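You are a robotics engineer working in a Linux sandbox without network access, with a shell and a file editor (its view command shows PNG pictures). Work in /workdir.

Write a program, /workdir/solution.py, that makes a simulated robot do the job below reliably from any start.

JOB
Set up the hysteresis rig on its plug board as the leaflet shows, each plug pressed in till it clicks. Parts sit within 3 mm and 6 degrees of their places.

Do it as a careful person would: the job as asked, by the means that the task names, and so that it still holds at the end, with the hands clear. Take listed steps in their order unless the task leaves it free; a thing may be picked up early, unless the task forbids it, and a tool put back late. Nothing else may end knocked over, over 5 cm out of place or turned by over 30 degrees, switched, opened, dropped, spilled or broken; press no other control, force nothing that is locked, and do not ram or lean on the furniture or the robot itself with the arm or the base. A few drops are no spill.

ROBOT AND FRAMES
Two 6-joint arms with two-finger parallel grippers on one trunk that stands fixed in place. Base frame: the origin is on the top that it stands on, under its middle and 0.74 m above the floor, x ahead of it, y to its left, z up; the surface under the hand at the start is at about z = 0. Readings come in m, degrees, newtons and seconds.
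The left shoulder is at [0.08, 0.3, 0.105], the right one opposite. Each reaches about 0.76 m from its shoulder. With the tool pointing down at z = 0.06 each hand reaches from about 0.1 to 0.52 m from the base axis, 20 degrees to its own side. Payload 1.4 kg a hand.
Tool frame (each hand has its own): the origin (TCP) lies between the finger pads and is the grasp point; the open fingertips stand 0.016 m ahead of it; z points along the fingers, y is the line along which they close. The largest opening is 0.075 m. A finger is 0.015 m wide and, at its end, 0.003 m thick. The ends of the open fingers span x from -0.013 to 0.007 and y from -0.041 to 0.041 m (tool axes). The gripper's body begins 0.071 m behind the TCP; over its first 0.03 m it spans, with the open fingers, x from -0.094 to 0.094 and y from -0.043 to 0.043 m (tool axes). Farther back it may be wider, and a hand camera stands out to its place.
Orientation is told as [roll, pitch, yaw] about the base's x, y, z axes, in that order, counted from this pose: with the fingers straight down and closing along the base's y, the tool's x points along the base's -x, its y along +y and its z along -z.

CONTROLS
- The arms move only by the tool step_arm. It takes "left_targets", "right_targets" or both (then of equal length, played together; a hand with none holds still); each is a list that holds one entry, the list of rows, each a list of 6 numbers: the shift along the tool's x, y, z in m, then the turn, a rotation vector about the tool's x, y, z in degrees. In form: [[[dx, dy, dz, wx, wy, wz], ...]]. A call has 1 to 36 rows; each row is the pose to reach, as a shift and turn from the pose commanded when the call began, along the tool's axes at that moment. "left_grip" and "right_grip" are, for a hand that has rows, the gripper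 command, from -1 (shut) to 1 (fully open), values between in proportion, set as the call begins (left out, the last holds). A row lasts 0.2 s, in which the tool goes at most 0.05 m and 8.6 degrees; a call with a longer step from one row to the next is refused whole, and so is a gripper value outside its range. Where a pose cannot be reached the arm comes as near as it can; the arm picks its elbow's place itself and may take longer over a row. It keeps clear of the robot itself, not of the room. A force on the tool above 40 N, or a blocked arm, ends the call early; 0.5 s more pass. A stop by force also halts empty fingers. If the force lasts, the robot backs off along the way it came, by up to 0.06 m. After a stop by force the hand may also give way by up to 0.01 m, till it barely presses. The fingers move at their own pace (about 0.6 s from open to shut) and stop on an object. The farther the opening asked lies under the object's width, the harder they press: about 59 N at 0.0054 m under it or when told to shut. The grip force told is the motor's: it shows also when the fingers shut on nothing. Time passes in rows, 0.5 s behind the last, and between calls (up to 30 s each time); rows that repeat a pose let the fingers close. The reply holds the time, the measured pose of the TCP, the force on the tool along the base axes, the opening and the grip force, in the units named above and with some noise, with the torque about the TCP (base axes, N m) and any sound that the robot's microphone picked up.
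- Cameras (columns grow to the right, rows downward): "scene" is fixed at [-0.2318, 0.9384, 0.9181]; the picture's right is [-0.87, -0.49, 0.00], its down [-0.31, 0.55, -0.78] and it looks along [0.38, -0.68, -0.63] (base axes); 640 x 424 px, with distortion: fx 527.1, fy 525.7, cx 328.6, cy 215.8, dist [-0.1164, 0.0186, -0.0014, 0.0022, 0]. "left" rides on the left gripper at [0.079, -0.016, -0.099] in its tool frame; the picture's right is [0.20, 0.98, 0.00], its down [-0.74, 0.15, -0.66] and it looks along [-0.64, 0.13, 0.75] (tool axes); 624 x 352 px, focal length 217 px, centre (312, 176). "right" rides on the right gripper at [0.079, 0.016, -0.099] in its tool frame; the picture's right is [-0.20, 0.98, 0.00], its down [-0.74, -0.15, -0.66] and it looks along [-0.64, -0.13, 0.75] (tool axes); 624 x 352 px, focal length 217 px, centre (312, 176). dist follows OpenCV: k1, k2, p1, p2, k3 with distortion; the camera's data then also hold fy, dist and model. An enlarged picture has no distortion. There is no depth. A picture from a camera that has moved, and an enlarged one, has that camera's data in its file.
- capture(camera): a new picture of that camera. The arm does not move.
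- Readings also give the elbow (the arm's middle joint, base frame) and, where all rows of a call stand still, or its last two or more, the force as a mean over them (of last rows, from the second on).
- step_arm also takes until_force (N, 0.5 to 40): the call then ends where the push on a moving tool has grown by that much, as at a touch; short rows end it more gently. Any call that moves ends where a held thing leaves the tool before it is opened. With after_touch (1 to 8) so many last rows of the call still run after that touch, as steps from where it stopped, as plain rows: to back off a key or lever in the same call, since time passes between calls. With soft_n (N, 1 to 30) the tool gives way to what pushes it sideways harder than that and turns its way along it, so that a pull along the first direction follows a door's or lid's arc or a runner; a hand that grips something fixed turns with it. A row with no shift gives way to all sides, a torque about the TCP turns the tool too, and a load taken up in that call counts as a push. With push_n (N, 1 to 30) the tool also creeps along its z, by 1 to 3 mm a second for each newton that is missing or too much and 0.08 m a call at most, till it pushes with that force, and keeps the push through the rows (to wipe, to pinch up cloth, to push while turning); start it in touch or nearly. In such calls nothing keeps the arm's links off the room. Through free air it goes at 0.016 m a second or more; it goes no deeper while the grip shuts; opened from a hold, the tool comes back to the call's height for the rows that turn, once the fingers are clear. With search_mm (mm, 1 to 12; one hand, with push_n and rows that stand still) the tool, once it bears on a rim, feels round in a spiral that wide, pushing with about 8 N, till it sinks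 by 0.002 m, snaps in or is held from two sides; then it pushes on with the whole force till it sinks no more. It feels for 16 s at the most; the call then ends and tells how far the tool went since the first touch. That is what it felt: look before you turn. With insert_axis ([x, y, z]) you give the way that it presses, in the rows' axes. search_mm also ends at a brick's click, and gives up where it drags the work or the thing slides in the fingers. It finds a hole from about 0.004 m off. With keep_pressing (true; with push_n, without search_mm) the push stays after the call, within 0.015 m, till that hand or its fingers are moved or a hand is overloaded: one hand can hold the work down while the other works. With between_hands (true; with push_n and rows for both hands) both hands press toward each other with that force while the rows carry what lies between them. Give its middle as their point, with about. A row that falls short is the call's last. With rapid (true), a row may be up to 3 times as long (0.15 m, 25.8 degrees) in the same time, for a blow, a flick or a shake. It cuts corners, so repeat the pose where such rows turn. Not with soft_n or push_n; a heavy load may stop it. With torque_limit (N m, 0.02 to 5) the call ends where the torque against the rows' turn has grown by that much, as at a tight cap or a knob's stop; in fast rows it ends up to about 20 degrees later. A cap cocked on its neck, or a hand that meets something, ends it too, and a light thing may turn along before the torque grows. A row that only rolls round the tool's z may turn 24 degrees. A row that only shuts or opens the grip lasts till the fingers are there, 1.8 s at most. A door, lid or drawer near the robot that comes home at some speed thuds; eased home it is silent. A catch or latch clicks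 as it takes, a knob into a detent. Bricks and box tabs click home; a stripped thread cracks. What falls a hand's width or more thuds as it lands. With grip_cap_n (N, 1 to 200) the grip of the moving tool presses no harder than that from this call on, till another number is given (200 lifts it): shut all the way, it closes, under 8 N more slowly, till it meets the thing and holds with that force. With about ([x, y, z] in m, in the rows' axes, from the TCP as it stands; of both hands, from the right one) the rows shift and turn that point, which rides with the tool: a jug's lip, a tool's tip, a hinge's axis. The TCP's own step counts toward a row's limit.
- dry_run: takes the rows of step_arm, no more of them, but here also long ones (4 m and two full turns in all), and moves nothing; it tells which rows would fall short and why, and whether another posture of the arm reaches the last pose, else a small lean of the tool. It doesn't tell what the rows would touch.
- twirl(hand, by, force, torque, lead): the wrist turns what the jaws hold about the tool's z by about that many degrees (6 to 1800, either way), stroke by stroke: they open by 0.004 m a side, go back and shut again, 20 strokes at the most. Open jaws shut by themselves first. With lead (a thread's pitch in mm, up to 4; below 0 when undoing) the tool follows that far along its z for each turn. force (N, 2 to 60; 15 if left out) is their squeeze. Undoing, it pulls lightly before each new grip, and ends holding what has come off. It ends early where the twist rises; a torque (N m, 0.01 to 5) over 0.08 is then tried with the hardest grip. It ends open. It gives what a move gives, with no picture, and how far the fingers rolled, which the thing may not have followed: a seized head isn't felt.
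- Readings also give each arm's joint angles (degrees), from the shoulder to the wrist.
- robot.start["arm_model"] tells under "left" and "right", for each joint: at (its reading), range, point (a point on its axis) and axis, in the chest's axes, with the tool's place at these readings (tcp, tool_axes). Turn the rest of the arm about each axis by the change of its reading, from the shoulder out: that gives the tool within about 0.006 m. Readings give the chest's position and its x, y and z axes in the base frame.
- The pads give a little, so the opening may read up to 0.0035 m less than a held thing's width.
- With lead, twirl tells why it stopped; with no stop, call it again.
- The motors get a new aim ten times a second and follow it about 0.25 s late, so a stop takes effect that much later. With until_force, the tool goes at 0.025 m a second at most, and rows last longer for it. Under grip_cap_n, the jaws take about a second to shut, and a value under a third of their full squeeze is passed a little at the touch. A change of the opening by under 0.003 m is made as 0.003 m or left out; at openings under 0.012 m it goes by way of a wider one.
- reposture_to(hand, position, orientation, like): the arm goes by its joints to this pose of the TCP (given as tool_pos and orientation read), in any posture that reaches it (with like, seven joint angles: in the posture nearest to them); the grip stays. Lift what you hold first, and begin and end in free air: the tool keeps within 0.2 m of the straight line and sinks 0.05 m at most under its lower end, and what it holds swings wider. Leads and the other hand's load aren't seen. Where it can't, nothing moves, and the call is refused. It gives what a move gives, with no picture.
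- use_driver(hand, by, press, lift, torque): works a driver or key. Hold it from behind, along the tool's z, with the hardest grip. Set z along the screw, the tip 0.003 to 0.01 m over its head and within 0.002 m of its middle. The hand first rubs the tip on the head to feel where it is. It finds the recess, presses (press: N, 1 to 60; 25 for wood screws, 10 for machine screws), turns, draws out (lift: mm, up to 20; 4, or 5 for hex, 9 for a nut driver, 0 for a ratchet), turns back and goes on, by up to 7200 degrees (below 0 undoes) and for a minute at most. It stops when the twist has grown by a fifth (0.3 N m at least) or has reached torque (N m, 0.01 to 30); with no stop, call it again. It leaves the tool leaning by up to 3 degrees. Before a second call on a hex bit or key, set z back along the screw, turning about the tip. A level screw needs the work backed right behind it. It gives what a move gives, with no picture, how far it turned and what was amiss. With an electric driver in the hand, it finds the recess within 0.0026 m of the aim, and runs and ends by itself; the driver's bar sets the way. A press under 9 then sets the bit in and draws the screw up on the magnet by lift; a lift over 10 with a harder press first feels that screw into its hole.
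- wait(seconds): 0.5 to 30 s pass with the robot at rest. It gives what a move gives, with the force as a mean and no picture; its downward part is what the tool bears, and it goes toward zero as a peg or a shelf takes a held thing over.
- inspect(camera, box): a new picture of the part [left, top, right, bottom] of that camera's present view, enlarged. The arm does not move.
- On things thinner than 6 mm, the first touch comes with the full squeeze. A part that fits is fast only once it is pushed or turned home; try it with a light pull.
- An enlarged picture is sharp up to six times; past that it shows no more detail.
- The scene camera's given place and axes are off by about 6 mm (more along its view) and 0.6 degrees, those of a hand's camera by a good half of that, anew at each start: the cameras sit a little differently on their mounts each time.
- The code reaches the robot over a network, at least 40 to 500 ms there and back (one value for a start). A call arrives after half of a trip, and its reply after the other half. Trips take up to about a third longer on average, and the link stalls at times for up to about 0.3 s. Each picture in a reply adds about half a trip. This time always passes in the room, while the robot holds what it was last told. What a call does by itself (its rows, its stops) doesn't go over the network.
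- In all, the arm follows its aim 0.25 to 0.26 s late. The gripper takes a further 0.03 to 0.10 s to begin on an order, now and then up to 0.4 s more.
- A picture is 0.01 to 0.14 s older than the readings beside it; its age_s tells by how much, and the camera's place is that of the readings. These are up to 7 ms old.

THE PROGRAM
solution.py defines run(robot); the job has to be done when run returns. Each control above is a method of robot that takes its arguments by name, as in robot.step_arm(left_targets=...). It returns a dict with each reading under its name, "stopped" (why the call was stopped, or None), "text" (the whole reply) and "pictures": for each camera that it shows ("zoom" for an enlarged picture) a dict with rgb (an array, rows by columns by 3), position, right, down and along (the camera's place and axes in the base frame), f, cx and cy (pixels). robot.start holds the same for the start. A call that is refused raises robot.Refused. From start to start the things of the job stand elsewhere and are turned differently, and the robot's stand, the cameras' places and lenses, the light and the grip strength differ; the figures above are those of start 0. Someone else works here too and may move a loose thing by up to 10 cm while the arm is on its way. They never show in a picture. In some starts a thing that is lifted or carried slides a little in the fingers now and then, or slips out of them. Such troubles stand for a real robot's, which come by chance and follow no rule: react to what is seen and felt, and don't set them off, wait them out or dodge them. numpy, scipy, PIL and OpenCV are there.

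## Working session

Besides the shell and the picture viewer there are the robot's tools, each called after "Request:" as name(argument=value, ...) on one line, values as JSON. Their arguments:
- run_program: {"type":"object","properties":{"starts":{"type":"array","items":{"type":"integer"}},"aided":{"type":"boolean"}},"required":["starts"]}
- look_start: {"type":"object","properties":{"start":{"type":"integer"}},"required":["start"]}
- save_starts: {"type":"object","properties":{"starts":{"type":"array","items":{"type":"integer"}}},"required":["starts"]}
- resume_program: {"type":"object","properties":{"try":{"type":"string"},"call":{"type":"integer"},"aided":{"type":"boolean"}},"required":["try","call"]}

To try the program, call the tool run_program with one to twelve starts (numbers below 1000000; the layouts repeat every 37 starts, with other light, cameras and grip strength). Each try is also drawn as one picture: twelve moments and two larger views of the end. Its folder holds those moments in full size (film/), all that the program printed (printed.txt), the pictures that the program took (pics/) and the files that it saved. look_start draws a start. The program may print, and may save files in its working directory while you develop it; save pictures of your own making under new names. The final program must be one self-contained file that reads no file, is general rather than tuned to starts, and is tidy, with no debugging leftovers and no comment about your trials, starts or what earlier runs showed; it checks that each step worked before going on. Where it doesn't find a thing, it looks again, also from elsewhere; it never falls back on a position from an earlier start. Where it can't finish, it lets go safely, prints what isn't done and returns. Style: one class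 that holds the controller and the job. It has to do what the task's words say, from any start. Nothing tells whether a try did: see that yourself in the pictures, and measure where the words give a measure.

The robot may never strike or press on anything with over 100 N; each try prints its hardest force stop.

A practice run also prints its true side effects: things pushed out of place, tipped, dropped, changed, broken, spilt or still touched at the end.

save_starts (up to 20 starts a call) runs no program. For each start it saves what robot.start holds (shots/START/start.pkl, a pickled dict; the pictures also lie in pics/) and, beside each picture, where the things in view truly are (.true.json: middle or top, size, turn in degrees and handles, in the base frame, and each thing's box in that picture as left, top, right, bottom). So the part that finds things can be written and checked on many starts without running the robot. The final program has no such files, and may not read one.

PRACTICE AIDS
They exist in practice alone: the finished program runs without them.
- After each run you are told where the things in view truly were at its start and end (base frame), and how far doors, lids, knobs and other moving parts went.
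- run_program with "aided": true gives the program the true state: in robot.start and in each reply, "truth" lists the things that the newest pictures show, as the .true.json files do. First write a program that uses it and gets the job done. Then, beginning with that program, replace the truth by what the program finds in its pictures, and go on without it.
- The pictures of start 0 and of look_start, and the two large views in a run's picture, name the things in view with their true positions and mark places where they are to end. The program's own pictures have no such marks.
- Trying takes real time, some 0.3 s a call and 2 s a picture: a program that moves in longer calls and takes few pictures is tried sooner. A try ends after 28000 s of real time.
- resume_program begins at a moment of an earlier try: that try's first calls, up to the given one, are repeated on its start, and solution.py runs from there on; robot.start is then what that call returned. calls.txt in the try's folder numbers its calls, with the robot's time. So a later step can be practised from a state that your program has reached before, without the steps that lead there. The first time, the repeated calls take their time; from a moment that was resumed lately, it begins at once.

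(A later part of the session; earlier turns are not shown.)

Request:
run_program(starts=[1,5,0,3,4,7])

```text
start 1: the program ran to its end; ended at 1127 s after 690 calls; force stops 0; side effects: none; picture: runs/035_start1/film.png
truly, at the start (base frame, m): plug board middle [0.38, -0.094, 0.019], turned -86.0 degrees; ferrite core middle [0.446, 0.119, 0.043], turned 159.0 degrees; red coil middle [0.363, 0.267, 0.028], turned 80.0 degrees; blue coil middle [0.285, 0.288, 0.025], turned 87.0 degrees; ferrite yoke middle [0.245, 0.182, 0.019], turned 134.0 degrees; fuse plug middle [0.355, -0.442, 0.027], turned -90.0 degrees; yellow resistor plug middle [0.289, -0.39, 0.027], turned -90.0 degrees; orange resistor plug middle [0.352, -0.284, 0.009], turned -115.0 degrees; capacitor plug middle [0.42, -0.282, 0.009], turned -103.0 degrees; link plug middle [0.289, -0.338, 0.027], turned -90.0 degrees; link plug middle [0.289, -0.442, 0.027], turned -90.0 degrees; link plug middle [0.264, -0.517, 0.009], turned -75.0 degrees; link plug middle [0.421, -0.39, 0.027], turned -90.0 degrees; link plug middle [0.502, -0.325, 0.009], turned 4.0 degrees; plug block middle [0.355, -0.39, 0.01], turned -90.0 degrees; coil board middle [0.355, 0.19, 0.004], turned -90.0 degrees
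truly, at the end (base frame, m): plug board middle [0.38, -0.094, 0.019], turned -86.0 degrees; ferrite core middle [0.42, -0.092, 0.061], turned 94.0 degrees; red coil middle [0.417, -0.058, 0.066], turned 4.0 degrees; blue coil middle [0.422, -0.126, 0.066], turned 94.0 degrees; ferrite yoke middle [0.42, -0.091, 0.103], turned 94.0 degrees; fuse plug middle [0.411, 0.049, 0.033], turned -86.0 degrees; orange resistor plug middle [0.429, -0.231, 0.033], turned 94.0 degrees; capacitor plug middle [0.337, -0.217, 0.033], turned 94.0 degrees; link plug middle [0.426, -0.183, 0.033], turned 94.0 degrees; link plug middle [0.414, 0.001, 0.033], turned 94.0 degrees; link plug middle [0.329, -0.097, 0.033], turned -86.0 degrees; link plug middle [0.324, -0.037, 0.034], turned -86.0 degrees; link plug middle [0.333, -0.157, 0.034], turned 94.0 degrees; blue t-shirt middle [0.287, 0.473, 0.044], its own corners (two of the hem, then the upper outer ends) [[0.193, 0.464, 0.003], [0.297, 0.491, 0.002], [0.206, 0.344, 0.012], [0.218, 0.532, 0.001]], the middle of its top edge [0.397, 0.44, 0.005], 12% lying open; plug block middle [0.355, -0.391, 0.01], turned -90.0 degrees; yellow lens cloth middle [0.28, -0.682, 0.022], its own corners [[0.246, -0.601, 0.001], [0.237, -0.674, 0.018], [0.296, -0.815, 0.001], [0.249, -0.698, 0.028]], 18% lying open
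The hysteresis rig is set up.
done 13 cpu 187

start 5: the program ran to its end; ended at 965 s after 639 calls; force stops 0; side effects: loop series is still touched; picture: runs/035_start5/film.png
truly, at the start (base frame, m): plug board middle [0.364, 0.017, 0.019], turned -88.0 degrees; ferrite core middle [0.427, 0.338, 0.043], turned -150.0 degrees; red coil middle [0.423, 0.252, 0.028], turned 73.0 degrees; blue coil middle [0.348, 0.337, 0.028], turned -92.0 degrees; ferrite yoke middle [0.259, 0.323, 0.022], turned -57.0 degrees; fuse plug middle [0.355, -0.342, 0.027], turned -90.0 degrees; yellow resistor plug middle [0.289, -0.29, 0.027], turned -90.0 degrees; orange resistor plug middle [0.421, -0.238, 0.027], turned -90.0 degrees; capacitor plug middle [0.245, -0.188, 0.009], turned 176.0 degrees; link plug middle [0.23, -0.253, 0.009], turned 89.0 degrees; link plug middle [0.207, -0.369, 0.009], turned 115.0 degrees; link plug middle [0.355, -0.29, 0.027], turned -90.0 degrees; link plug middle [0.421, -0.29, 0.027], turned -90.0 degrees; link plug middle [0.303, -0.411, 0.009], turned -155.0 degrees; plug block middle [0.355, -0.29, 0.01], turned -90.0 degrees; coil board middle [0.342, 0.295, 0.004], turned -92.0 degrees
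truly, at the end (base frame, m): plug board middle [0.364, 0.017, 0.019], turned -88.0 degrees; ferrite core middle [0.427, 0.338, 0.043], turned -150.0 degrees; red coil middle [0.423, 0.252, 0.028], turned 73.0 degrees; ferrite yoke middle [0.259, 0.323, 0.022], turned -57.0 degrees; fuse plug middle [0.388, -0.118, 0.035], turned 9.0 degrees; yellow resistor plug middle [0.308, 0.135, 0.034], turned 92.0 degrees; orange resistor plug middle [0.409, -0.121, 0.064], turned -88.0 degrees; capacitor plug middle [0.245, -0.188, 0.009], turned 64.0 degrees; link plug middle [0.314, -0.045, 0.033], turned -88.0 degrees; link plug middle [0.407, -0.074, 0.034], turned -88.0 degrees; link plug middle [0.401, 0.11, 0.033], turned -88.0 degrees; link plug middle [0.31, 0.075, 0.034], turned 92.0 degrees; link plug middle [0.312, 0.015, 0.033], turned -88.0 degrees; plug block middle [0.355, -0.29, 0.01], turned -90.0 degrees; hysteresis rig leaflet middle [0.607, -0.206, 0.133], turned -88.0 degrees; blue t-shirt middle [0.287, 0.573, 0.044], its own corners (two of the hem, then the upper outer ends) [[0.193, 0.564, 0.003], [0.297, 0.591, 0.002], [0.206, 0.444, 0.012], [0.218, 0.632, 0.001]], the middle of its top edge [0.397, 0.54, 0.005], 12% lying open
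Looking again: no way to bring the fuse plug
Looking again: no way to bring the capacitor plug or the fuse plug or the orange resistor plug or the yellow resistor plug
Looking again: a part had to be put aside
Looking again: no way to bring the capacitor plug or the fuse plug or the orange resistor plug
stopped for debugging
done 6 cpu 227

start 0: the program ran to its end; ended at 874 s after 574 calls; force stops 0; side effects: none; picture: runs/035_start0/film.png
truly, at the start (base frame, m): plug board middle [0.306, 0.039, 0.019], turned 169.0 degrees; ferrite core middle [0.368, 0.313, 0.043], turned 29.0 degrees; red coil middle [0.46, 0.268, 0.026], turned 84.0 degrees; blue coil middle [0.366, 0.407, 0.028], turned -94.0 degrees; ferrite yoke middle [0.283, 0.427, 0.022], turned -179.0 degrees; fuse plug middle [0.355, -0.294, 0.027], turned -88.0 degrees; yellow resistor plug middle [0.287, -0.244, 0.027], turned -88.0 degrees; orange resistor plug middle [0.371, -0.1, 0.009], turned 80.0 degrees; capacitor plug middle [0.351, -0.19, 0.027], turned -88.0 degrees; link plug middle [0.285, -0.193, 0.027], turned -88.0 degrees; link plug middle [0.204, -0.293, 0.009], turned -61.0 degrees; link plug middle [0.353, -0.242, 0.027], turned -88.0 degrees; link plug middle [0.419, -0.24, 0.027], turned -88.0 degrees; link plug middle [0.462, -0.366, 0.009], turned -63.0 degrees; plug block middle [0.353, -0.242, 0.01], turned -88.0 degrees; coil board middle [0.359, 0.365, 0.004], turned -94.0 degrees
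truly, at the end (base frame, m): plug board middle [0.306, 0.039, 0.019], turned 169.0 degrees; ferrite core middle [0.299, 0.0, 0.061], turned -11.0 degrees; red coil middle [0.332, -0.007, 0.066], turned -11.0 degrees; blue coil middle [0.266, 0.007, 0.066], turned -101.0 degrees; ferrite yoke middle [0.299, -0.001, 0.103], turned 169.0 degrees; fuse plug middle [0.435, -0.028, 0.033], turned 169.0 degrees; yellow resistor plug middle [0.434, 0.066, 0.034], turned 169.0 degrees; orange resistor plug middle [0.161, 0.026, 0.034], turned 169.0 degrees; capacitor plug middle [0.198, 0.113, 0.034], turned -11.0 degrees; link plug middle [0.257, 0.102, 0.034], turned -11.0 degrees; link plug middle [0.388, -0.019, 0.033], turned 169.0 degrees; link plug middle [0.375, 0.078, 0.033], turned -11.0 degrees; link plug middle [0.316, 0.089, 0.033], turned 169.0 degrees; link plug middle [0.208, 0.017, 0.034], turned 169.0 degrees; yellow lens cloth middle [0.28, -0.532, 0.022], its own corners [[0.246, -0.451, 0.001], [0.237, -0.524, 0.018], [0.296, -0.665, 0.001], [0.249, -0.548, 0.028]], 18% lying open; coil board middle [0.359, 0.364, 0.004], turned -94.0 degrees
The hysteresis rig is set up.
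done 13 cpu 118

start 3: the program ran to its end; ended at 1010 s after 692 calls; force stops 0; side effects: none; picture: runs/035_start3/film.png
truly, at the start (base frame, m): plug board middle [0.358, -0.068, 0.019], turned -94.0 degrees; ferrite core middle [0.442, 0.164, 0.043], turned -36.0 degrees; red coil middle [0.356, 0.199, 0.028], turned -92.0 degrees; blue coil middle [0.461, 0.322, 0.026], turned -101.0 degrees; ferrite yoke middle [0.266, 0.221, 0.022], turned -33.0 degrees; fuse plug middle [0.355, -0.392, 0.027], turned -90.0 degrees; yellow resistor plug middle [0.289, -0.34, 0.027], turned -90.0 degrees; orange resistor plug middle [0.479, -0.43, 0.009], turned 160.0 degrees; capacitor plug middle [0.355, -0.288, 0.027], turned -90.0 degrees; link plug middle [0.289, -0.288, 0.027], turned -90.0 degrees; link plug middle [0.433, -0.458, 0.009], turned 10.0 degrees; link plug middle [0.355, -0.34, 0.027], turned -90.0 degrees; link plug middle [0.421, -0.34, 0.027], turned -90.0 degrees; link plug middle [0.495, -0.335, 0.009], turned -116.0 degrees; plug block middle [0.355, -0.34, 0.01], turned -90.0 degrees; coil board middle [0.352, 0.242, 0.004], turned -92.0 degrees
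truly, at the end (base frame, m): plug board middle [0.358, -0.068, 0.019], turned -94.0 degrees; ferrite core middle [0.397, -0.07, 0.061], turned -94.0 degrees; red coil middle [0.399, -0.036, 0.066], turned 176.0 degrees; blue coil middle [0.395, -0.104, 0.066], turned 176.0 degrees; ferrite yoke middle [0.397, -0.07, 0.103], turned 86.0 degrees; fuse plug middle [0.406, 0.069, 0.033], turned -94.0 degrees; yellow resistor plug middle [0.313, 0.055, 0.033], turned 86.0 degrees; orange resistor plug middle [0.389, -0.21, 0.033], turned -94.0 degrees; capacitor plug middle [0.298, -0.185, 0.034], turned -94.0 degrees; link plug middle [0.403, 0.021, 0.033], turned -94.0 degrees; link plug middle [0.305, -0.065, 0.033], turned 86.0 degrees; link plug middle [0.309, -0.005, 0.033], turned -94.0 degrees; link plug middle [0.391, -0.162, 0.033], turned -94.0 degrees; link plug middle [0.302, -0.125, 0.033], turned -94.0 degrees; blue t-shirt middle [0.287, 0.523, 0.044], its own corners (two of the hem, then the upper outer ends) [[0.193, 0.514, 0.003], [0.297, 0.541, 0.002], [0.206, 0.394, 0.012], [0.218, 0.582, 0.001]], the middle of its top edge [0.397, 0.49, 0.005], 12% lying open; plug block middle [0.354, -0.339, 0.01], turned -90.0 degrees
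The hysteresis rig is set up.
done 13 cpu 165

start 4: the program ran to its end; ended at 840 s after 592 calls; force stops 0; side effects: none; picture: runs/035_start4/film.png
truly, at the start (base frame, m): plug board middle [0.38, 0.049, 0.019], turned -89.0 degrees; ferrite core middle [0.453, 0.346, 0.043], turned 61.0 degrees; red coil middle [0.356, 0.342, 0.028], turned -126.0 degrees; blue coil middle [0.359, 0.418, 0.028], turned -121.0 degrees; ferrite yoke middle [0.256, 0.36, 0.022], turned 56.0 degrees; fuse plug middle [0.322, -0.369, 0.021], turned 74.0 degrees; yellow resistor plug middle [0.202, -0.271, 0.009], turned -162.0 degrees; orange resistor plug middle [0.433, -0.137, 0.013], turned 91.0 degrees; capacitor plug middle [0.355, -0.188, 0.027], turned -90.0 degrees; link plug middle [0.289, -0.188, 0.027], turned -90.0 degrees; link plug middle [0.289, -0.292, 0.027], turned -90.0 degrees; link plug middle [0.287, -0.139, 0.016], turned 80.0 degrees; link plug middle [0.448, -0.329, 0.027], turned 85.0 degrees; link plug middle [0.421, -0.292, 0.027], turned -90.0 degrees; coil board middle [0.359, 0.347, 0.004], turned -100.0 degrees; plug block middle [0.355, -0.24, 0.01], turned -90.0 degrees
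truly, at the end (base frame, m): plug board middle [0.38, 0.049, 0.019], turned -89.0 degrees; ferrite core middle [0.453, 0.346, 0.043], turned 61.0 degrees; red coil middle [0.356, 0.342, 0.028], turned -126.0 degrees; blue coil middle [0.359, 0.418, 0.028], turned -121.0 degrees; ferrite yoke middle [0.256, 0.36, 0.022], turned 56.0 degrees; fuse plug middle [0.416, 0.19, 0.033], turned -89.0 degrees; yellow resistor plug middle [0.366, -0.075, 0.035], turned 5.0 degrees; orange resistor plug middle [0.433, -0.137, 0.012], turned 92.0 degrees; capacitor plug middle [0.355, -0.188, 0.027], turned -90.0 degrees; link plug middle [0.422, -0.042, 0.033], turned -89.0 degrees; link plug middle [0.327, 0.048, 0.033], turned -89.0 degrees; link plug middle [0.417, 0.142, 0.033], turned -89.0 degrees; link plug middle [0.329, -0.012, 0.034], turned 91.0 degrees; link plug middle [0.326, 0.108, 0.033], turned -89.0 degrees; plug block middle [0.355, -0.241, 0.01], turned -90.0 degrees; yellow lens cloth middle [0.28, -0.532, 0.022], its own corners [[0.246, -0.451, 0.001], [0.237, -0.524, 0.018], [0.296, -0.665, 0.001], [0.249, -0.548, 0.028]], 18% lying open
Looking again: the link plug is not where it was
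Looking again: the fingers do not get round the yellow resistor plug
Looking again: the yellow resistor plug is not where it was
Looking again: the yellow resistor plug is not where it was
stopped for debugging
done 6 cpu 146

start 7: the program ran to its end; ended at 891 s after 562 calls; force stops 0; side effects: loop shunt is still touched; picture: runs/035_start7/film.png
truly, at the start (base frame, m): plug board middle [0.368, 0.064, 0.019], turned -89.0 degrees; ferrite core middle [0.34, 0.418, 0.043], turned -3.0 degrees; red coil middle [0.361, 0.3, 0.028], turned -37.0 degrees; blue coil middle [0.344, 0.369, 0.028], turned -177.0 degrees; ferrite yoke middle [0.25, 0.347, 0.019], turned -24.0 degrees; fuse plug middle [0.284, -0.367, 0.009], turned -127.0 degrees; yellow resistor plug middle [0.415, -0.131, 0.009], turned 173.0 degrees; orange resistor plug middle [0.464, -0.136, 0.009], turned 174.0 degrees; capacitor plug middle [0.345, -0.131, 0.009], turned -137.0 degrees; link plug middle [0.205, -0.212, 0.009], turned 180.0 degrees; link plug middle [0.289, -0.292, 0.027], turned -90.0 degrees; link plug middle [0.355, -0.24, 0.027], turned -90.0 degrees; link plug middle [0.498, -0.308, 0.009], turned -169.0 degrees; link plug middle [0.421, -0.292, 0.027], turned -90.0 degrees; plug block middle [0.355, -0.24, 0.01], turned -90.0 degrees; coil board middle [0.349, 0.351, 0.004], turned -87.0 degrees
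truly, at the end (base frame, m): plug board middle [0.368, 0.064, 0.019], turned -89.0 degrees; ferrite core middle [0.34, 0.418, 0.043], turned -3.0 degrees; blue coil middle [0.344, 0.369, 0.028], turned -177.0 degrees; ferrite yoke middle [0.25, 0.347, 0.019], turned -24.0 degrees; fuse plug middle [0.345, -0.041, 0.036], turned 7.0 degrees; yellow resistor plug middle [0.321, -0.072, 0.053], turned 28.0 degrees; orange resistor plug middle [0.464, -0.136, 0.009], turned 174.0 degrees; capacitor plug middle [0.345, -0.131, 0.009], turned -137.0 degrees; link plug middle [0.409, -0.028, 0.033], turned -89.0 degrees; link plug middle [0.406, 0.156, 0.033], turned 91.0 degrees; link plug middle [0.316, 0.063, 0.033], turned -89.0 degrees; link plug middle [0.317, 0.003, 0.033], turned 91.0 degrees; link plug middle [0.315, 0.123, 0.033], turned -89.0 degrees; plug block middle [0.354, -0.239, 0.01], turned -90.0 degrees; coil board middle [0.349, 0.351, 0.004], turned -87.0 degrees; blue t-shirt middle [0.287, 0.623, 0.044], its own corners (two of the hem, then the upper outer ends) [[0.193, 0.614, 0.003], [0.297, 0.641, 0.002], [0.206, 0.494, 0.012], [0.218, 0.682, 0.001]], the middle of its top edge [0.397, 0.59, 0.005], 12% lying open
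Looking again: the block is not where it was
Looking again: the fuse plug is not where it was
Looking again: something is in the way of the yellow resistor plug
Looking again: something is in the way of the yellow resistor plug
stopped for debugging
done 5 cpu 232
```

```bash
cd /workdir && cp -r src old/src_035 && cat dev/sum.sh dev/tr.sh && bash dev/sum.sh 035 2>&1 | cut -c1-200 | head -170
```

```text
#!/bin/bash
# sum.sh RUNPREFIX: one line per transfer
for d in /workdir/runs/$1*; do echo "== $(basename $d)"; awk '
/ pick /{printf "\n%s pick %s %s %s %s", $1,$3,substr($4,6,1),$5,$NF}
/^[0-9]+ place /{printf " -> %s %s", $4,$5}
/ miss /{printf " m"}
/ tipped /{printf " t"}
/ sunk /{printf " s"}
/ REFUSED /{printf " REFUSED"}
/ poke /{printf "\n%s poke %s %s", $1,$3,$5}
/ poked /{printf " %s", $4}
/ press /{printf " p%s%s", substr($3,7), ($4=="clicked=True"?"+":"-")}
/ placed /{printf " placed"}
/ TROUBLE /{printf "\n%s", $0}
/SNAP.*survey/{printf "\n%s", $0}
/Error/{printf "\n%s", $0}
END{print ""}' $d/trace.txt; done
#!/bin/bash
# tr.sh RUN [grep -v pattern]: compact trace
grep -v "${2:-  move\|  pict}" /workdir/runs/$1/trace.txt | cut -c1-${3:-170}
== 035_start0

0 SNAP 0 survey
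84 pick link r cost=2.37 on=block -> cost=1.03 on=board p16+ placed
131 pick link r cost=2.37 on=block -> cost=1.03 on=board m m s p16+ placed
187 pick link r cost=2.32 on=block -> cost=1.01 on=board m m m p20+ placed
240 pick link r cost=9.31 on=None -> cost=7.41 on=None
269 pick link r cost=5.91 on=None -> cost=1.86 on=board p20+ placed
309 pick link r cost=11.6 on=None -> cost=9.7 on=None
344 pick link r cost=8.2 on=None -> cost=4.59 on=block placed
375 pick link r cost=2.3 on=block -> cost=1 on=board p16+ placed
406 pick yellow r cost=2.85 on=block -> cost=1.53 on=board p16+ placed
448 pick white r cost=2.37 on=block -> cost=1.77 on=board m m m m m m m m p32- placed
547 poke white cost=1.14 p20+ height=1.05
561 pick green r cost=2.32 on=block -> cost=1.01 on=board m p16+ placed
598 pick orange r cost=11.6 on=None -> cost=7.83 on=None
638 pick orange r cost=5.95 on=None -> cost=1.95 on=board p16+ placed
674 pick core l cost=2.72 on=None -> cost=1.36 on=board t placed
716 pick red l cost=3.86 on=None -> cost=2.18 on=board t placed
764 pick blue l cost=3.22 on=None -> cost=5.57 on=board t placed
815 pick yoke l cost=2.09 on=None -> cost=1.04 on=board t placed
== 035_start1

0 SNAP 0 survey
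81 pick link r cost=2.37 on=block -> cost=1.03 on=board m m p16+ placed
144 pick link r cost=2.3 on=block -> cost=1 on=board m p16+ placed
182 pick link r cost=2.3 on=block -> cost=1 on=board m m m p16+ placed
232 pick link r cost=9.74 on=None -> cost=6.74 on=None
261 pick link r cost=5.24 on=None -> cost=1.21 on=board p20+ placed
304 pick link r cost=9.84 on=None -> cost=7.54 on=None
345 pick link r cost=5.42 on=None -> cost=2 on=board p16+ placed
387 pick white r cost=2.73 on=block -> cost=1.58 on=board m p16+ placed
427 pick yellow r cost=2.32 on=block -> cost=1.01 on=board p20+ placed
460 pick orange r cost=9.05 on=None -> cost=6.74 on=None
488 pick orange r cost=5.24 on=None -> cost=1.21 on=board s p16+ placed
523 pick green r cost=9.7 on=None -> cost=7.1 on=None
548 pick green r cost=5.6 on=None -> cost=9.77 on=None
590 pick green r cost=6.56 on=None -> cost=1.77 on=board s p16+ placed
626 pick core l cost=4.6 on=None -> cost=2.19 on=board t placed
670 pick red l cost=5.16 on=None -> cost=5.74 on=None
702 pick red r cost=4.01 on=None -> cost=6.13 on=board t t t t t t REFUSED -> cost=8.14 on=None
871 pick red r cost=6.01 on=None -> cost=4.21 on=board t placed
921 pick blue l cost=7.52 on=None -> cost=6.52 on=None
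956 pick blue r cost=5.01 on=None -> cost=6.18 on=board t placed
1017 pick yoke l cost=5.62 on=None -> cost=4.27 on=None
1045 pick yoke r cost=2.77 on=None -> cost=1.34 on=board t t placed
== 035_start3

0 SNAP 0 survey
72 pick link r cost=2.37 on=block -> cost=1.03 on=board m p16+ placed
126 pick link r cost=2.3 on=block -> cost=1 on=board m p20+ placed
160 pick link r cost=2.3 on=block -> cost=1 on=board p16+ placed
185 pick link r cost=9.36 on=None -> cost=5.42 on=block m m m m m m m m m m m m REFUSED -> cost=12.9 on=None
328 pick link r cost=8.89 on=None -> cost=4.85 on=block placed
358 pick link r cost=2.3 on=block -> cost=1 on=board p20+ placed
386 pick link r cost=9.79 on=None -> cost=7.46 on=None
414 pick link r cost=5.54 on=None -> cost=1.29 on=board p16+ placed
452 pick white r cost=3.46 on=block -> cost=2 on=board m m p16+ placed
498 pick yellow r cost=2.32 on=block -> cost=1.01 on=board m m p36- placed
546 poke yellow cost=1.01 p16+ height=0.758
567 pick orange r cost=10.6 on=None -> cost=7.21 on=None
610 pick orange r cost=5.71 on=None -> cost=1.13 on=board p16+ placed
644 pick green r cost=2.3 on=block -> cost=1 on=board p16+ placed
672 pick core l cost=3.32 on=None -> cost=1.89 on=board t t placed
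727 pick red l cost=4.01 on=None -> cost=5.74 on=None
752 pick red l cost=4.01 on=None -> cost=6.76 on=None
775 pick red r cost=5.01 on=None -> cost=2.19 on=board t placed
828 pick blue l cost=6.58 on=None -> cost=5.54 on=None
859 pick blue r cost=4.01 on=None -> cost=2.19 on=board t t placed
926 pick yoke l cost=4.7 on=None -> cost=3.7 on=None
952 pick yoke r cost=2.2 on=None -> cost=1.15 on=board t placed
== 035_start4

0 SNAP 0 survey
118 pick link l cost=2.44 on=None -> cost=1.07 on=board p16+ placed
160 pick link r cost=2.35 on=None
167 TROUBLE the link plug is not where it was
167 SNAP 107 survey
240 pick link r cost=2.37 on=block -> cost=1.03 on=board p16+ placed
286 pick link r cost=2.32 on=block -> cost=1.01 on=board m m p16+ placed
326 pick link r cost=2.32 on=block -> cost=1.01 on=board m m m p20+ placed
373 pick link r cost=10.4 on=None -> cost=6.19 on=None
409 pick link l cost=3.95 on=None -> cost=1.65 on=board m m m s p28+ placed
475 pick white r cost=8.55 on=None -> cost=7.25 on=block placed
513 pick white l cost=5.26 on=block -> cost=2.19 on=board m p16+ placed
558 pick yellow r cost=9.49 on=None -> cost=7.17 on=None
586 pick yellow l cost=5.24 on=None
603 TROUBLE the fingers do not get round the yellow resistor plug
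605 SNAP 410 survey
679 pick yellow r cost=8.64 on=None -> cost=7.09 on=None
716 pick yellow l cost=5.24 on=None
733 TROUBLE the yellow resistor plug is not where it was
735 SNAP 510 survey
810 pick yellow l cost=7.24 on=None
840 TROUBLE the yellow resistor plug is not where it was
== 035_start5

0 SNAP 0 survey
75 pick link r cost=5.27 on=block -> cost=2.21 on=board p16+ placed
136 pick link r cost=2.37 on=block -> cost=1.03 on=board p16+ placed
170 pick link r cost=8.3 on=None -> cost=6.4 on=None
198 pick link r cost=4.9 on=None -> cost=1.29 on=board p16+ placed
229 pick link r cost=10.5 on=None -> cost=5.85 on=None
276 pick link l cost=4.06 on=None -> cost=2.13 on=board p16+ placed
315 pick link r cost=13.4 on=None -> cost=10.1 on=None
355 pick link r cost=8.55 on=None -> cost=2.22 on=board p16+ placed
393 pick white r cost=12.4 on=block -> cost=9.27 on=None
432 pick white l cost=5.95 on=None
451 TROUBLE no way to bring the fuse plug
466 SNAP 267 survey
541 TROUBLE no way to bring the capacitor plug or the fuse plug or the orange resistor plug or the yellow resistor plug
566 SNAP 342 survey
677 TROUBLE a part had to be put aside
677 SNAP 433 survey
829 pick yellow r cost=3.02 on=block -> cost=1.46 on=board p16+ placed
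874 pick orange r cost=2.32 on=block -> cost=1.01 on=board m m m m m m m m m m m m REFUSED
965 TROUBLE no way to bring the capacitor plug or the fuse plug or the orange resistor plug
== 035_start7

0 SNAP 0 survey
82 pick link r cost=8.55 on=block -> cost=7.25 on=block m placed
150 pick link l cost=5.22 on=block -> cost=2.13 on=board m p20+ placed
210 pick link r cost=2.37 on=block -> cost=1.03 on=board m p16+ placed
254 pick link r cost=2.32 on=block -> cost=1.01 on=board p20+ placed
286 pick link r cost=11.6 on=None -> cost=9.72 on=None
333 pick link r cost=8.22 on=None -> cost=4.61 on=block
359 TROUBLE the block is not where it was
362 SNAP 213 survey -> cost=4.61 on=block placed
474 pick link r cost=2.32 on=block -> cost=1.01 on=board p16+ placed
504 pick link r cost=11.6 on=None -> cost=5.59 on=None
545 pick link r cost=3.81 on=None -> cost=1.51 on=board m m p16+ placed
595 pick white r cost=9.35 on=None -> cost=7.45 on=None
632 pick white l cost=5.95 on=None
649 TROUBLE the fuse plug is not where it was
651 SNAP 394 survey
734 pick yellow r cost=10.2 on=None -> cost=8.16 on=None
783 TROUBLE something is in the way of the yellow resistor plug
786 SNAP 484 survey -> cost=8.16 on=None
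891 TROUBLE something is in the way of the yellow resistor plug
```

```bash
cd /workdir && cat src/f_plan.py
```

```text
# ---------------------------------------------------------------- free room

MAP_LOW, MAP_CELL, MAP_SIZE = np.array([-0.3, -1.0]), MM, (1200, 2000)


def surface(solids, spacing):
    """Points on the surfaces of convex solids, about so far apart."""
    points = []
    for solid in solids:
        for triangle in solid.corners[ConvexHull(solid.corners).simplices]:
            count = int(np.linalg.norm(triangle - np.roll(triangle, 1, 0), axis=1).max() / spacing * 2) + 1
            points += [np.array([i, j, count - i - j]) @ triangle / count for i in range(count + 1) for j in range(count + 1 - i)]
    points = np.array(points)
    kept = list(np.unique(np.concatenate([s.corners for s in solids]).round(5), axis=0))
    distance = np.linalg.norm(points[:, None] - kept, axis=2).min(1)
    while distance.max() > spacing * 0.75:
        kept.append(points[distance.argmax()])
        distance = np.minimum(distance, np.linalg.norm(points - kept[-1], axis=1))
    return np.array(kept)


FINGER_POINTS = np.r_[surface(FINGERS[1][:1], 8 * MM), surface(FINGERS[1][1:], 20 * MM)]
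BODY_POINTS = {hand: np.r_[surface(PALM[:1], 30 * MM), surface(PALM[1:], 45 * MM), surface(CAMERA[hand] + STALK[hand], 22 * MM)]
               for hand in HANDS}
LINK_SOLIDS = {1: cuboid(-38, 38, -42, 42, -40, 300), 2: cuboid(-85, 32, -36, 36, -30, 280), 3: cuboid(-97, 35, -36, 36, 10, 105)}
LINK_POINTS = {link: surface([solid], 60 * MM) for link, solid in LINK_SOLIDS.items()}
FIXTURES = [cuboid(-120, 45, -50, 50, 0, 400)] + [cuboid(20, 100, 300 * s - 102, 300 * s + 102, 0, 20) for s in (-1, 1)] + [
    cuboid(15, 110, 300 * s - 50, 300 * s + 50, 0, 150) for s in (-1, 1)]
BODY_ZONES = np.array([[(60, 300, 0), (52, 130, 48)], [(62, 300, 0), (48, 48, 158)], [(-25, 0, 0), (72, 62, 900)]]) * MM


def gripper_points(hand, width):
    finger = FINGER_POINTS + (0, width / 2, 0)
    return np.r_[finger, finger * (1, -1, 1), BODY_POINTS[hand]]


def arm_solids(arm, joints, width):
    links = true_links(arm, joints)
    return (sum((placed([solid], links[link]) for link, solid in LINK_SOLIDS.items()), [])
            + placed(gripper_solids(width) + CAMERA[arm.hand] + STALK[arm.hand], links[-1]))


def height_map(solids):
    """The height of the tallest solid over each cell of the table."""
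    heights = np.zeros(MAP_SIZE, np.float32)
    for solid in sorted(solids, key=lambda solid: solid.corners[:, 2].max()):
        cells = ((solid.corners[:, :2] - MAP_LOW) / MAP_CELL * 16)[:, ::-1].round().astype(np.int32)
        cv2.fillConvexPoly(heights, cv2.convexHull(cells), float(solid.corners[:, 2].max()), shift=4)
    return heights


def widened(heights, margin):
    size = 2 * round(margin / MAP_CELL) + 1
    return cv2.dilate(heights, np.ones((size, size), np.uint8)) + margin


def headroom(heights, points):
    """How far the points lie above the map, at the least, for each set of points."""
    cells = np.clip((points[..., :2] - MAP_LOW) / MAP_CELL + 0.5, 0, np.array(MAP_SIZE) - 1).astype(np.int32)
    return (points[..., 2] - heights[cells[..., 0], cells[..., 1]]).min(-1)


def leaflet_solids(pose):
    """The leaning leaflet as a flight of steps, with the room behind it."""
    return placed([cuboid(-215, 215, y, y + 10.2, -6, 1) for y in np.arange(-153, 153, 10.2)] + [cuboid(-215, 215, 150, 153, -130, 0)], pose)


def cloth_heights(colours, solids):
    """Mounds over the large coloured patches that no known thing explains."""
    cells = FLOOR_PLAN.size // 2
    share = colours.shares[:cells, [LABEL[name] for name in ("blue", "yellow", "red", "green")]].max(1)
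    covered = ((share > 0.5) & (clearance(colours.points[:cells], solids) > 0.012)).reshape(FLOOR_PLAN.shape[:2]).astype(np.uint8)
    covered = cv2.morphologyEx(cv2.morphologyEx(covered, cv2.MORPH_CLOSE, np.ones((3, 3))), cv2.MORPH_OPEN, np.ones((7, 7)))
    inside = cv2.distanceTransform(cv2.dilate(covered, cv2.getStructuringElement(cv2.MORPH_ELLIPSE, (11, 11))), cv2.DIST_L2, 3) * CELL
    corner = (FLOOR_PLAN[0, 0] - MAP_LOW) / MAP_CELL
    scale = np.array([[CELL / MAP_CELL, 0, corner[1]], [0, CELL / MAP_CELL, corner[0]]])
    return cv2.warpAffine(np.minimum(6 * inside, np.minimum(0.045 + 0.5 * inside, 0.09)), scale, MAP_SIZE[::-1])


def off_itself(hand, joints, tool_points):
    """For each row of joint angles: does the robot, going by its readings, take the hand to be clear of its body?"""
    links = link_poses(hand, joints)
    points = carry(links[-1], tool_points[::2])
    meets = (abs(carry(inverse(links[1]), points) - (0, 0, 0.13)) < (0.041, 0.041, 0.175)).all(2)
    for middle, half in BODY_ZONES:
        meets |= (abs(points * (1, SIDE[hand], 1) - middle) < half).all(2)
    return ~meets.any(1)


def arm_is_clear(heights, arm, joints, tool_points):
    """For each row of joint angles: is the arm, with these points of the tool's frame, above the map and off itself?"""
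    links = true_links(arm, joints)
    clear = ((headroom(heights, carry(links[-1], tool_points)) > 0) & (headroom(heights, carry(links[3], LINK_POINTS[3])) > 0)
             & (headroom(heights, carry(links[2], LINK_POINTS[2])) > 0))
    near = clear & (links[-1][:, 0, 3] < 0.33)
    clear[near] = off_itself(arm.hand, joints[near], tool_points)
    return clear


def route(near_map, far_map, arm, start, goal, tool_points, rng):
    """Joint waypoints to the goal that keep well above the map, and just above it close to both ends; or None."""
    ends = true_tool(arm, np.array([start, goal]))

    def free(a, b):
        joints = np.linspace(a, b, int(abs(b - a).max()) + 3)[1:]
        probes = carry(true_tool(arm, joints), tool_points[::40])
        close = np.linalg.norm(probes[:, None] - carry(ends, tool_points[::40]), axis=3).max(2).min(1) < 0.055
        return all(arm_is_clear(heights, arm, joints[rows], tool_points).all()
                   for heights, rows in ((near_map, close), (far_map, ~close)) if rows.any())

    def length(*joints):
        return sum(np.linalg.norm((b - a) * (1, 1.5, 1, 0.6, 0.5, 0.3)) for a, b in zip(joints, joints[1:]))

    if free(start, goal):
        return [goal]
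    exits = joints_for(arm, np.concatenate([np.r_[shift(z=rise) @ ends, ends @ shift(z=-rise)] for rise in (0.03, 0.05, 0.08)]))
    for spread in (2, 7, 20):
        vias = start + rng.uniform(-0.3, 1.3, (70, 1)).clip(0, 1) * (goal - start) + rng.normal(0, spread, (70, 6))
        vias[:, 1:3] -= rng.uniform(0, 15 + spread, (70, 1)) * (1, 0.3)
        vias = np.r_[exits, vias.clip(JOINT_LOW + 4, JOINT_HIGH - 4)]
        vias = vias[joint_room(vias) > 3]
        vias = vias[arm_is_clear(far_map, arm, vias, tool_points)]
        firsts, lasts = [via for via in vias if free(start, via)], [via for via in vias if free(via, goal)]
        for a, b in sorted(itertools.product(firsts, lasts), key=lambda pair: length(start, *pair, goal))[:150]:
            if free(a, b):
                return [a, b, goal]
    return None


def viewpoints(far_map, arm, mount, point, solids, tool_points, rng):
    """Joint angles at which the hand's camera has a near and free view of the point, with the camera's places."""
    count = 1500
    aimed = turn(2, rng.uniform(0, 360, count)) @ turn(0, rng.uniform(125, 175, count)) @ turn(2, rng.uniform(0, 360, count))
    eyes = point - aimed[:, :3, 2] * rng.uniform(0.15, 0.26, (count, 1))
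    cameras = aimed @ turn(0, -20)
    cameras[:, :3, 3] = eyes
    joints = joints_for(arm, cameras @ inverse(mount))
    keep = (joint_room(joints) > 5) & ~hidden(point, eyes, [s for s in solids if clearance(point[None], [s])[0] > 0])
    keep[keep] = arm_is_clear(far_map, arm, joints[keep], tool_points)
    return joints[keep], eyes[keep]


# ---------------------------------------------------------------- grasps and transfers

FINGER_GAPS = (7 * MM, 4.5 * MM, 2.5 * MM)
BACK_OFF = 0.045
ENTRY = {"core": 12 * MM, "yoke": 7 * MM, **dict.fromkeys(COILS, 50 * MM), **dict.fromkeys(SOCKETS, 14 * MM)}
# A grip is the axis along which the fingers close, the point that they close on, the width, the room that the open
# fingers have to leave, and the spots of the pad (x, z, cost) that may lie on that point.
PLUG_PADS = [(0, 6.5, 0), (0, 10, 0.15), (0, 13.5, 0.45)]
GRIPS = {"link": [(0, (0, 0, 14.5), 18, 3, PLUG_PADS), (1, (0, 0, 14.5), 36, 3, PLUG_PADS)]
         + [(2, (x, 0, 14), 28, 0.4, [(0, 16, 1), (7, 16, 1.3), (-5, 16, 1.3)]) for x in (-2.8, 2.8)],
         "red": [(axis, (0, 0, 8), 43, 3, [(0, 4, 0), (0, 10, 0.3)]) for axis in (0, 1)],
         "core": [(axis, (0, 0, z), 20, 3, [(0, 9, cost), (0, 13, cost + 0.3)]) for axis, z, cost in ((1, 13, 0), (2, 10, 0.5))]
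         + [(axis, (x, 0, 53), 20, 3, [(0, 5, 0.6), (0, 9, 0.7), (0, 13, 0.9)]) for axis in (0, 1) for x in (-34, 34)],
         "yoke": [(axis, (0, 0, z), 20, 3, [(0, 6, cost), (0, 10, cost + 0.2)]) for axis, z, cost in ((1, 11, 0), (2, 10, 0.5))]}


def grasps_of(kind):
    """The tool's poses in the part's frame in which the hand fits round it, with their widths and costs."""
    shape, rows = SHAPES[kind], []
    for axis, point, width, room, pads in GRIPS[kind]:
        closing = (turn(2, -90), np.eye(4), turn(0, 90))[axis]
        opening = width * MM + 2 * FINGER_GAPS[1]
        points, solids = np.concatenate([gripper_points(hand, opening) for hand in HANDS]), gripper_solids(opening)
        for (x, z, cost), angle, flip in itertools.product(pads, np.arange(0, 360, 7.5), (0, 180)):
            tool = shift(*np.array(point) * MM) @ closing @ turn(1, angle) @ turn(2, flip) @ shift(-x * MM, 0, -z * MM)
            if min(clearance(carry(tool, points), shape.solids).min(), clearance(carry(inverse(tool), shape.skin), solids).min()) > room * MM:
                rows.append((tool, width * MM, cost))
    return Record(**dict(zip(("tool", "width", "cost"), map(np.array, zip(*rows)))))


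def pokes():
    """The tool's poses in a plug's frame in which the shut fingertips bear on the middle of its top."""
    tools = np.array([shift(z=0.028) @ turn(2, yaw) @ turn(1, 180 + lean) @ shift(-np.interp(lean, (-5, 5), (7, -5)) * MM, 0, -0.016)
                      for yaw in range(0, 360, 15) for lean in np.arange(-45, 46, 7.5)])
    return Record(tool=tools, width=np.zeros(len(tools)), cost=3 * (1 + tools[:, 2, 2]))


GRASPS = {kind: grasps_of(kind) for kind in GRIPS}
GRASPS.update(dict.fromkeys(SOCKETS, GRASPS["link"]), blue=GRASPS["red"])
POKES = pokes()


def handling_costs(maps, arm, grasps, poses, lifts, gap, least_room):
    """What it costs to take up or set down a part in each pose with each grasp; infinite where it cannot be done."""
    costs = np.full((len(poses), len(grasps.tool)), np.inf)
    downward = -poses[:, 2, :3] @ grasps.tool[:, :3, 2].T
    for width in np.unique(grasps.width):
        i, j = np.nonzero((downward > 0.5) & (grasps.width == width))
        tools = poses[i] @ grasps.tool[j]
        points = gripper_points(arm.hand, width + 2 * gap)
        keep = headroom(maps.tight, carry(tools, points[::9])) > 0
        keep[keep] = joint_room(backward(arm.hand, inverse(arm.stand) @ tools[keep]) - arm.offset) > least_room
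        i, j, tools = i[keep], j[keep], tools[keep]
        lifted = tools.copy()
        lifted[:, 2, 3] += lifts[i]
        joints = joints_for(arm, np.array([tools, lifted, tools @ shift(z=-BACK_OFF)]))
        room = joint_room(joints).min(0)
        keep = (room > least_room) & (abs(joints - joints[0]).max((0, 2)) < 45)
        for stage in (0, 2):
            keep[keep] = arm_is_clear(maps.tight, arm, joints[stage, keep], points)
        i, j, tools, room = i[keep], j[keep], tools[keep], room[keep]
        body = carry(tools, points)
        near_sight, far_sight = (carry(tools, np.linspace((0, 0, 0.008), CAMERA_PLACE[arm.hand] - (0, 0, back), 14)[1:]) for back in (0, 0.035))
        hindrances = ((0.35, maps.roomy, body), (0.35, maps.wide, body), (1.5, maps.cloth, body),
                      (1, maps.exact, near_sight), (3, maps.tight, far_sight), (3, maps.cloth, far_sight))
        costs[i, j] = (1 + grasps.cost[j] + (1 - downward[i, j]) + 0.06 * np.maximum(12 - room, 0)
                       + sum(cost * (headroom(heights, spots) < 0) for cost, heights, spots in hindrances))
    return costs


def camera_dip(poses, grasps):
    """The sine of the angle at which the hand's camera looks down on a part in each pose, for each grasp."""
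    return -poses[:, 2, :3] @ (grasps.tool[:, :3, :3] @ (-0.58, 0, 0.81)).T


def resting_places(kind, heights, centre, count, rng):
    """Poses in which the part can be set down on flat, free ground: near the centre or between the arms."""
    shape = SHAPES[kind]
    rests = UPRIGHTS[[2, 3, 2, 3, 4, 5] if kind in SOCKETS else [0, 0, 4, 5] if kind == "core" else [0]]
    trials = 8 * count
    spots = np.where(rng.random((trials, 1)) < 0.5, rng.normal(centre[:2], 0.13, (trials, 2)), rng.normal((0.28, 0), 0.1, (trials, 2)))
    poses = turn(2, rng.uniform(0, 360, trials)) @ rests[rng.integers(0, len(rests), trials)] @ shift(*-shape.middle)
    poses[:, :2, 3] += spots
    around = carry(poses, shape.middle + (shape.outline - shape.middle) + 9 * MM * np.sign(shape.outline - shape.middle))
    cells = np.clip((around[..., :2] - MAP_LOW) / MAP_CELL, 0, np.array(MAP_SIZE) - 1).astype(int)
    ground = heights[cells[..., 0], cells[..., 1]]
    level = np.isin((ground[:, 0] / MM).round(), (0, TRAY_TOP, BOARD_TOP)) & (np.ptp(ground, axis=1) < 0.1 * MM)
    poses[:, 2, 3] += ground[:, 0] - carry(poses, shape.outline)[..., 2].min(1)
    return poses[level & (abs(spots - (0.3, 0)) < (0.17, 0.5)).all(1)][:count]


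def costs_to_go(costs, places):
    """The least cost of the transfers to a goal: once a part has come to each place, and once it is held in each grasp."""
    extra = np.array([place.extra for place in places])
    arrived = np.where([place.goal is not None for place in places], 0, np.inf)
    for _ in range(4):
        arrived = np.minimum(arrived, extra + (costs + (costs + arrived[:, None]).min(0)).min(1))
    return arrived, (costs + arrived[:, None]).min(0)


# ---------------------------------------------------------------- feeling for a seat

GIVE = np.array([0.16, 0.16, 0.16, 4.5, 4.5, 4.5])  # How far each joint yields, in degrees for a newton metre.
FLEX = 0.17 * MM  # How far the links bend for a newton, unseen by the readings.
# A close fit is a corner of the mating faces, 1 if the part is the peg or -1 if it is the hole, and its two tilts.
FITS = {"core": ((44, 10, 0), 1, (2, 8)), "yoke": ((44, 10, -7), -1, (2, 8)), **dict.fromkeys(COILS, ((10, 10, -20), -1, (7, 7)))}
# A stage is that corner's shift towards its two walls and above the rim, the share left of each tilt, and two pushes.
STAGES = np.array([(-5, -5, 7, 1, 1, 0, 0), (-5, -5, -5, 1, 1, 0, 0), (3, -5, -5, 1, 1, 5, 0), (2, -5, -5.5, 0, 1, 4, 0),
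                   (0, 3, -6, 0, 1, 0, 5), (0, 2, -7, 0, 0, 0, 4)])


def pushing(hand, joints, force):
    """The joint angles to send for the tool to push with this force while it stands at these."""
    levers = (forward(hand, joints + 0.01 * np.eye(6)) - forward(hand, joints))[:, :3, 3] / (0.01 * DEG)
    return np.clip(joints + GIVE * (levers @ force), np.minimum(joints, JOINT_LOW), np.maximum(joints, JOINT_HIGH))


def tipped_way(arm, kind, seat, grasp, signs):
    """The joint angles, stage by stage, that tip one corner of a part into its seat, slide it home and right it."""
    corner, inward, tilts = FITS[kind]
    corner, rows = np.array(corner) * (*signs, 1) * MM, []
    for stage in STAGES:
        along, across = tilts * stage[3:5] * signs
        pose = (seat @ shift(*corner + np.r_[inward * stage[:2] * signs, stage[2]] * MM) @ shift(z=ENTRY[kind])
                @ turn(0, -across) @ turn(1, along) @ shift(*-corner))
        rows.append(pushing(arm.hand, joints_for(arm, pose @ grasp), seat[:3, :2] @ (inward * stage[5:] * signs)))
    return np.array(rows)


def between_pads(grasp, planned):
    """The grasp as the shut fingers make it: it differs from the planned one only within the plane of the pads."""
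    return planned @ pose_of(twist_of(inverse(planned) @ grasp) * (1, 0, 1, 0, 1, 0))


def offset_of(pose):
    """The sideways part of a small displacement: x and y in millimetres, yaw in degrees."""
    return twist_of(pose)[[0, 1, 5]] / (MM, MM, DEG)


def misfit(offsets):
    """How far these offsets take the worse pin of a plug off its hole, counted in what the hole catches."""
    return np.hypot(abs(offsets[..., 0]) + 9.5 * DEG * abs(offsets[..., 2]), offsets[..., 1]) / 1.4


def likeliest_socket(closing, misses, rng):
    """The offset at which a plug should go in, given those at which it did not; it is surest along the fingers' closing."""
    guesses = rng.standard_t(4, (3000, 3)) * (0.45, 1.1, 0.3) @ turn(2, np.arctan2(closing[1], closing[0]) / DEG)[:3, :3].T
    weights = np.ones(len(guesses))
    for miss in misses:
        weights *= 1 - 0.85 / (1 + misfit(guesses - miss) ** 8)
    trials = np.r_[np.zeros((1, 3)), guesses[rng.choice(len(guesses), 200, p=weights / weights.sum())]]
    return trials[(np.exp(-0.6 * misfit(trials[:, None] - guesses) ** 2) @ weights).argmax()]
```

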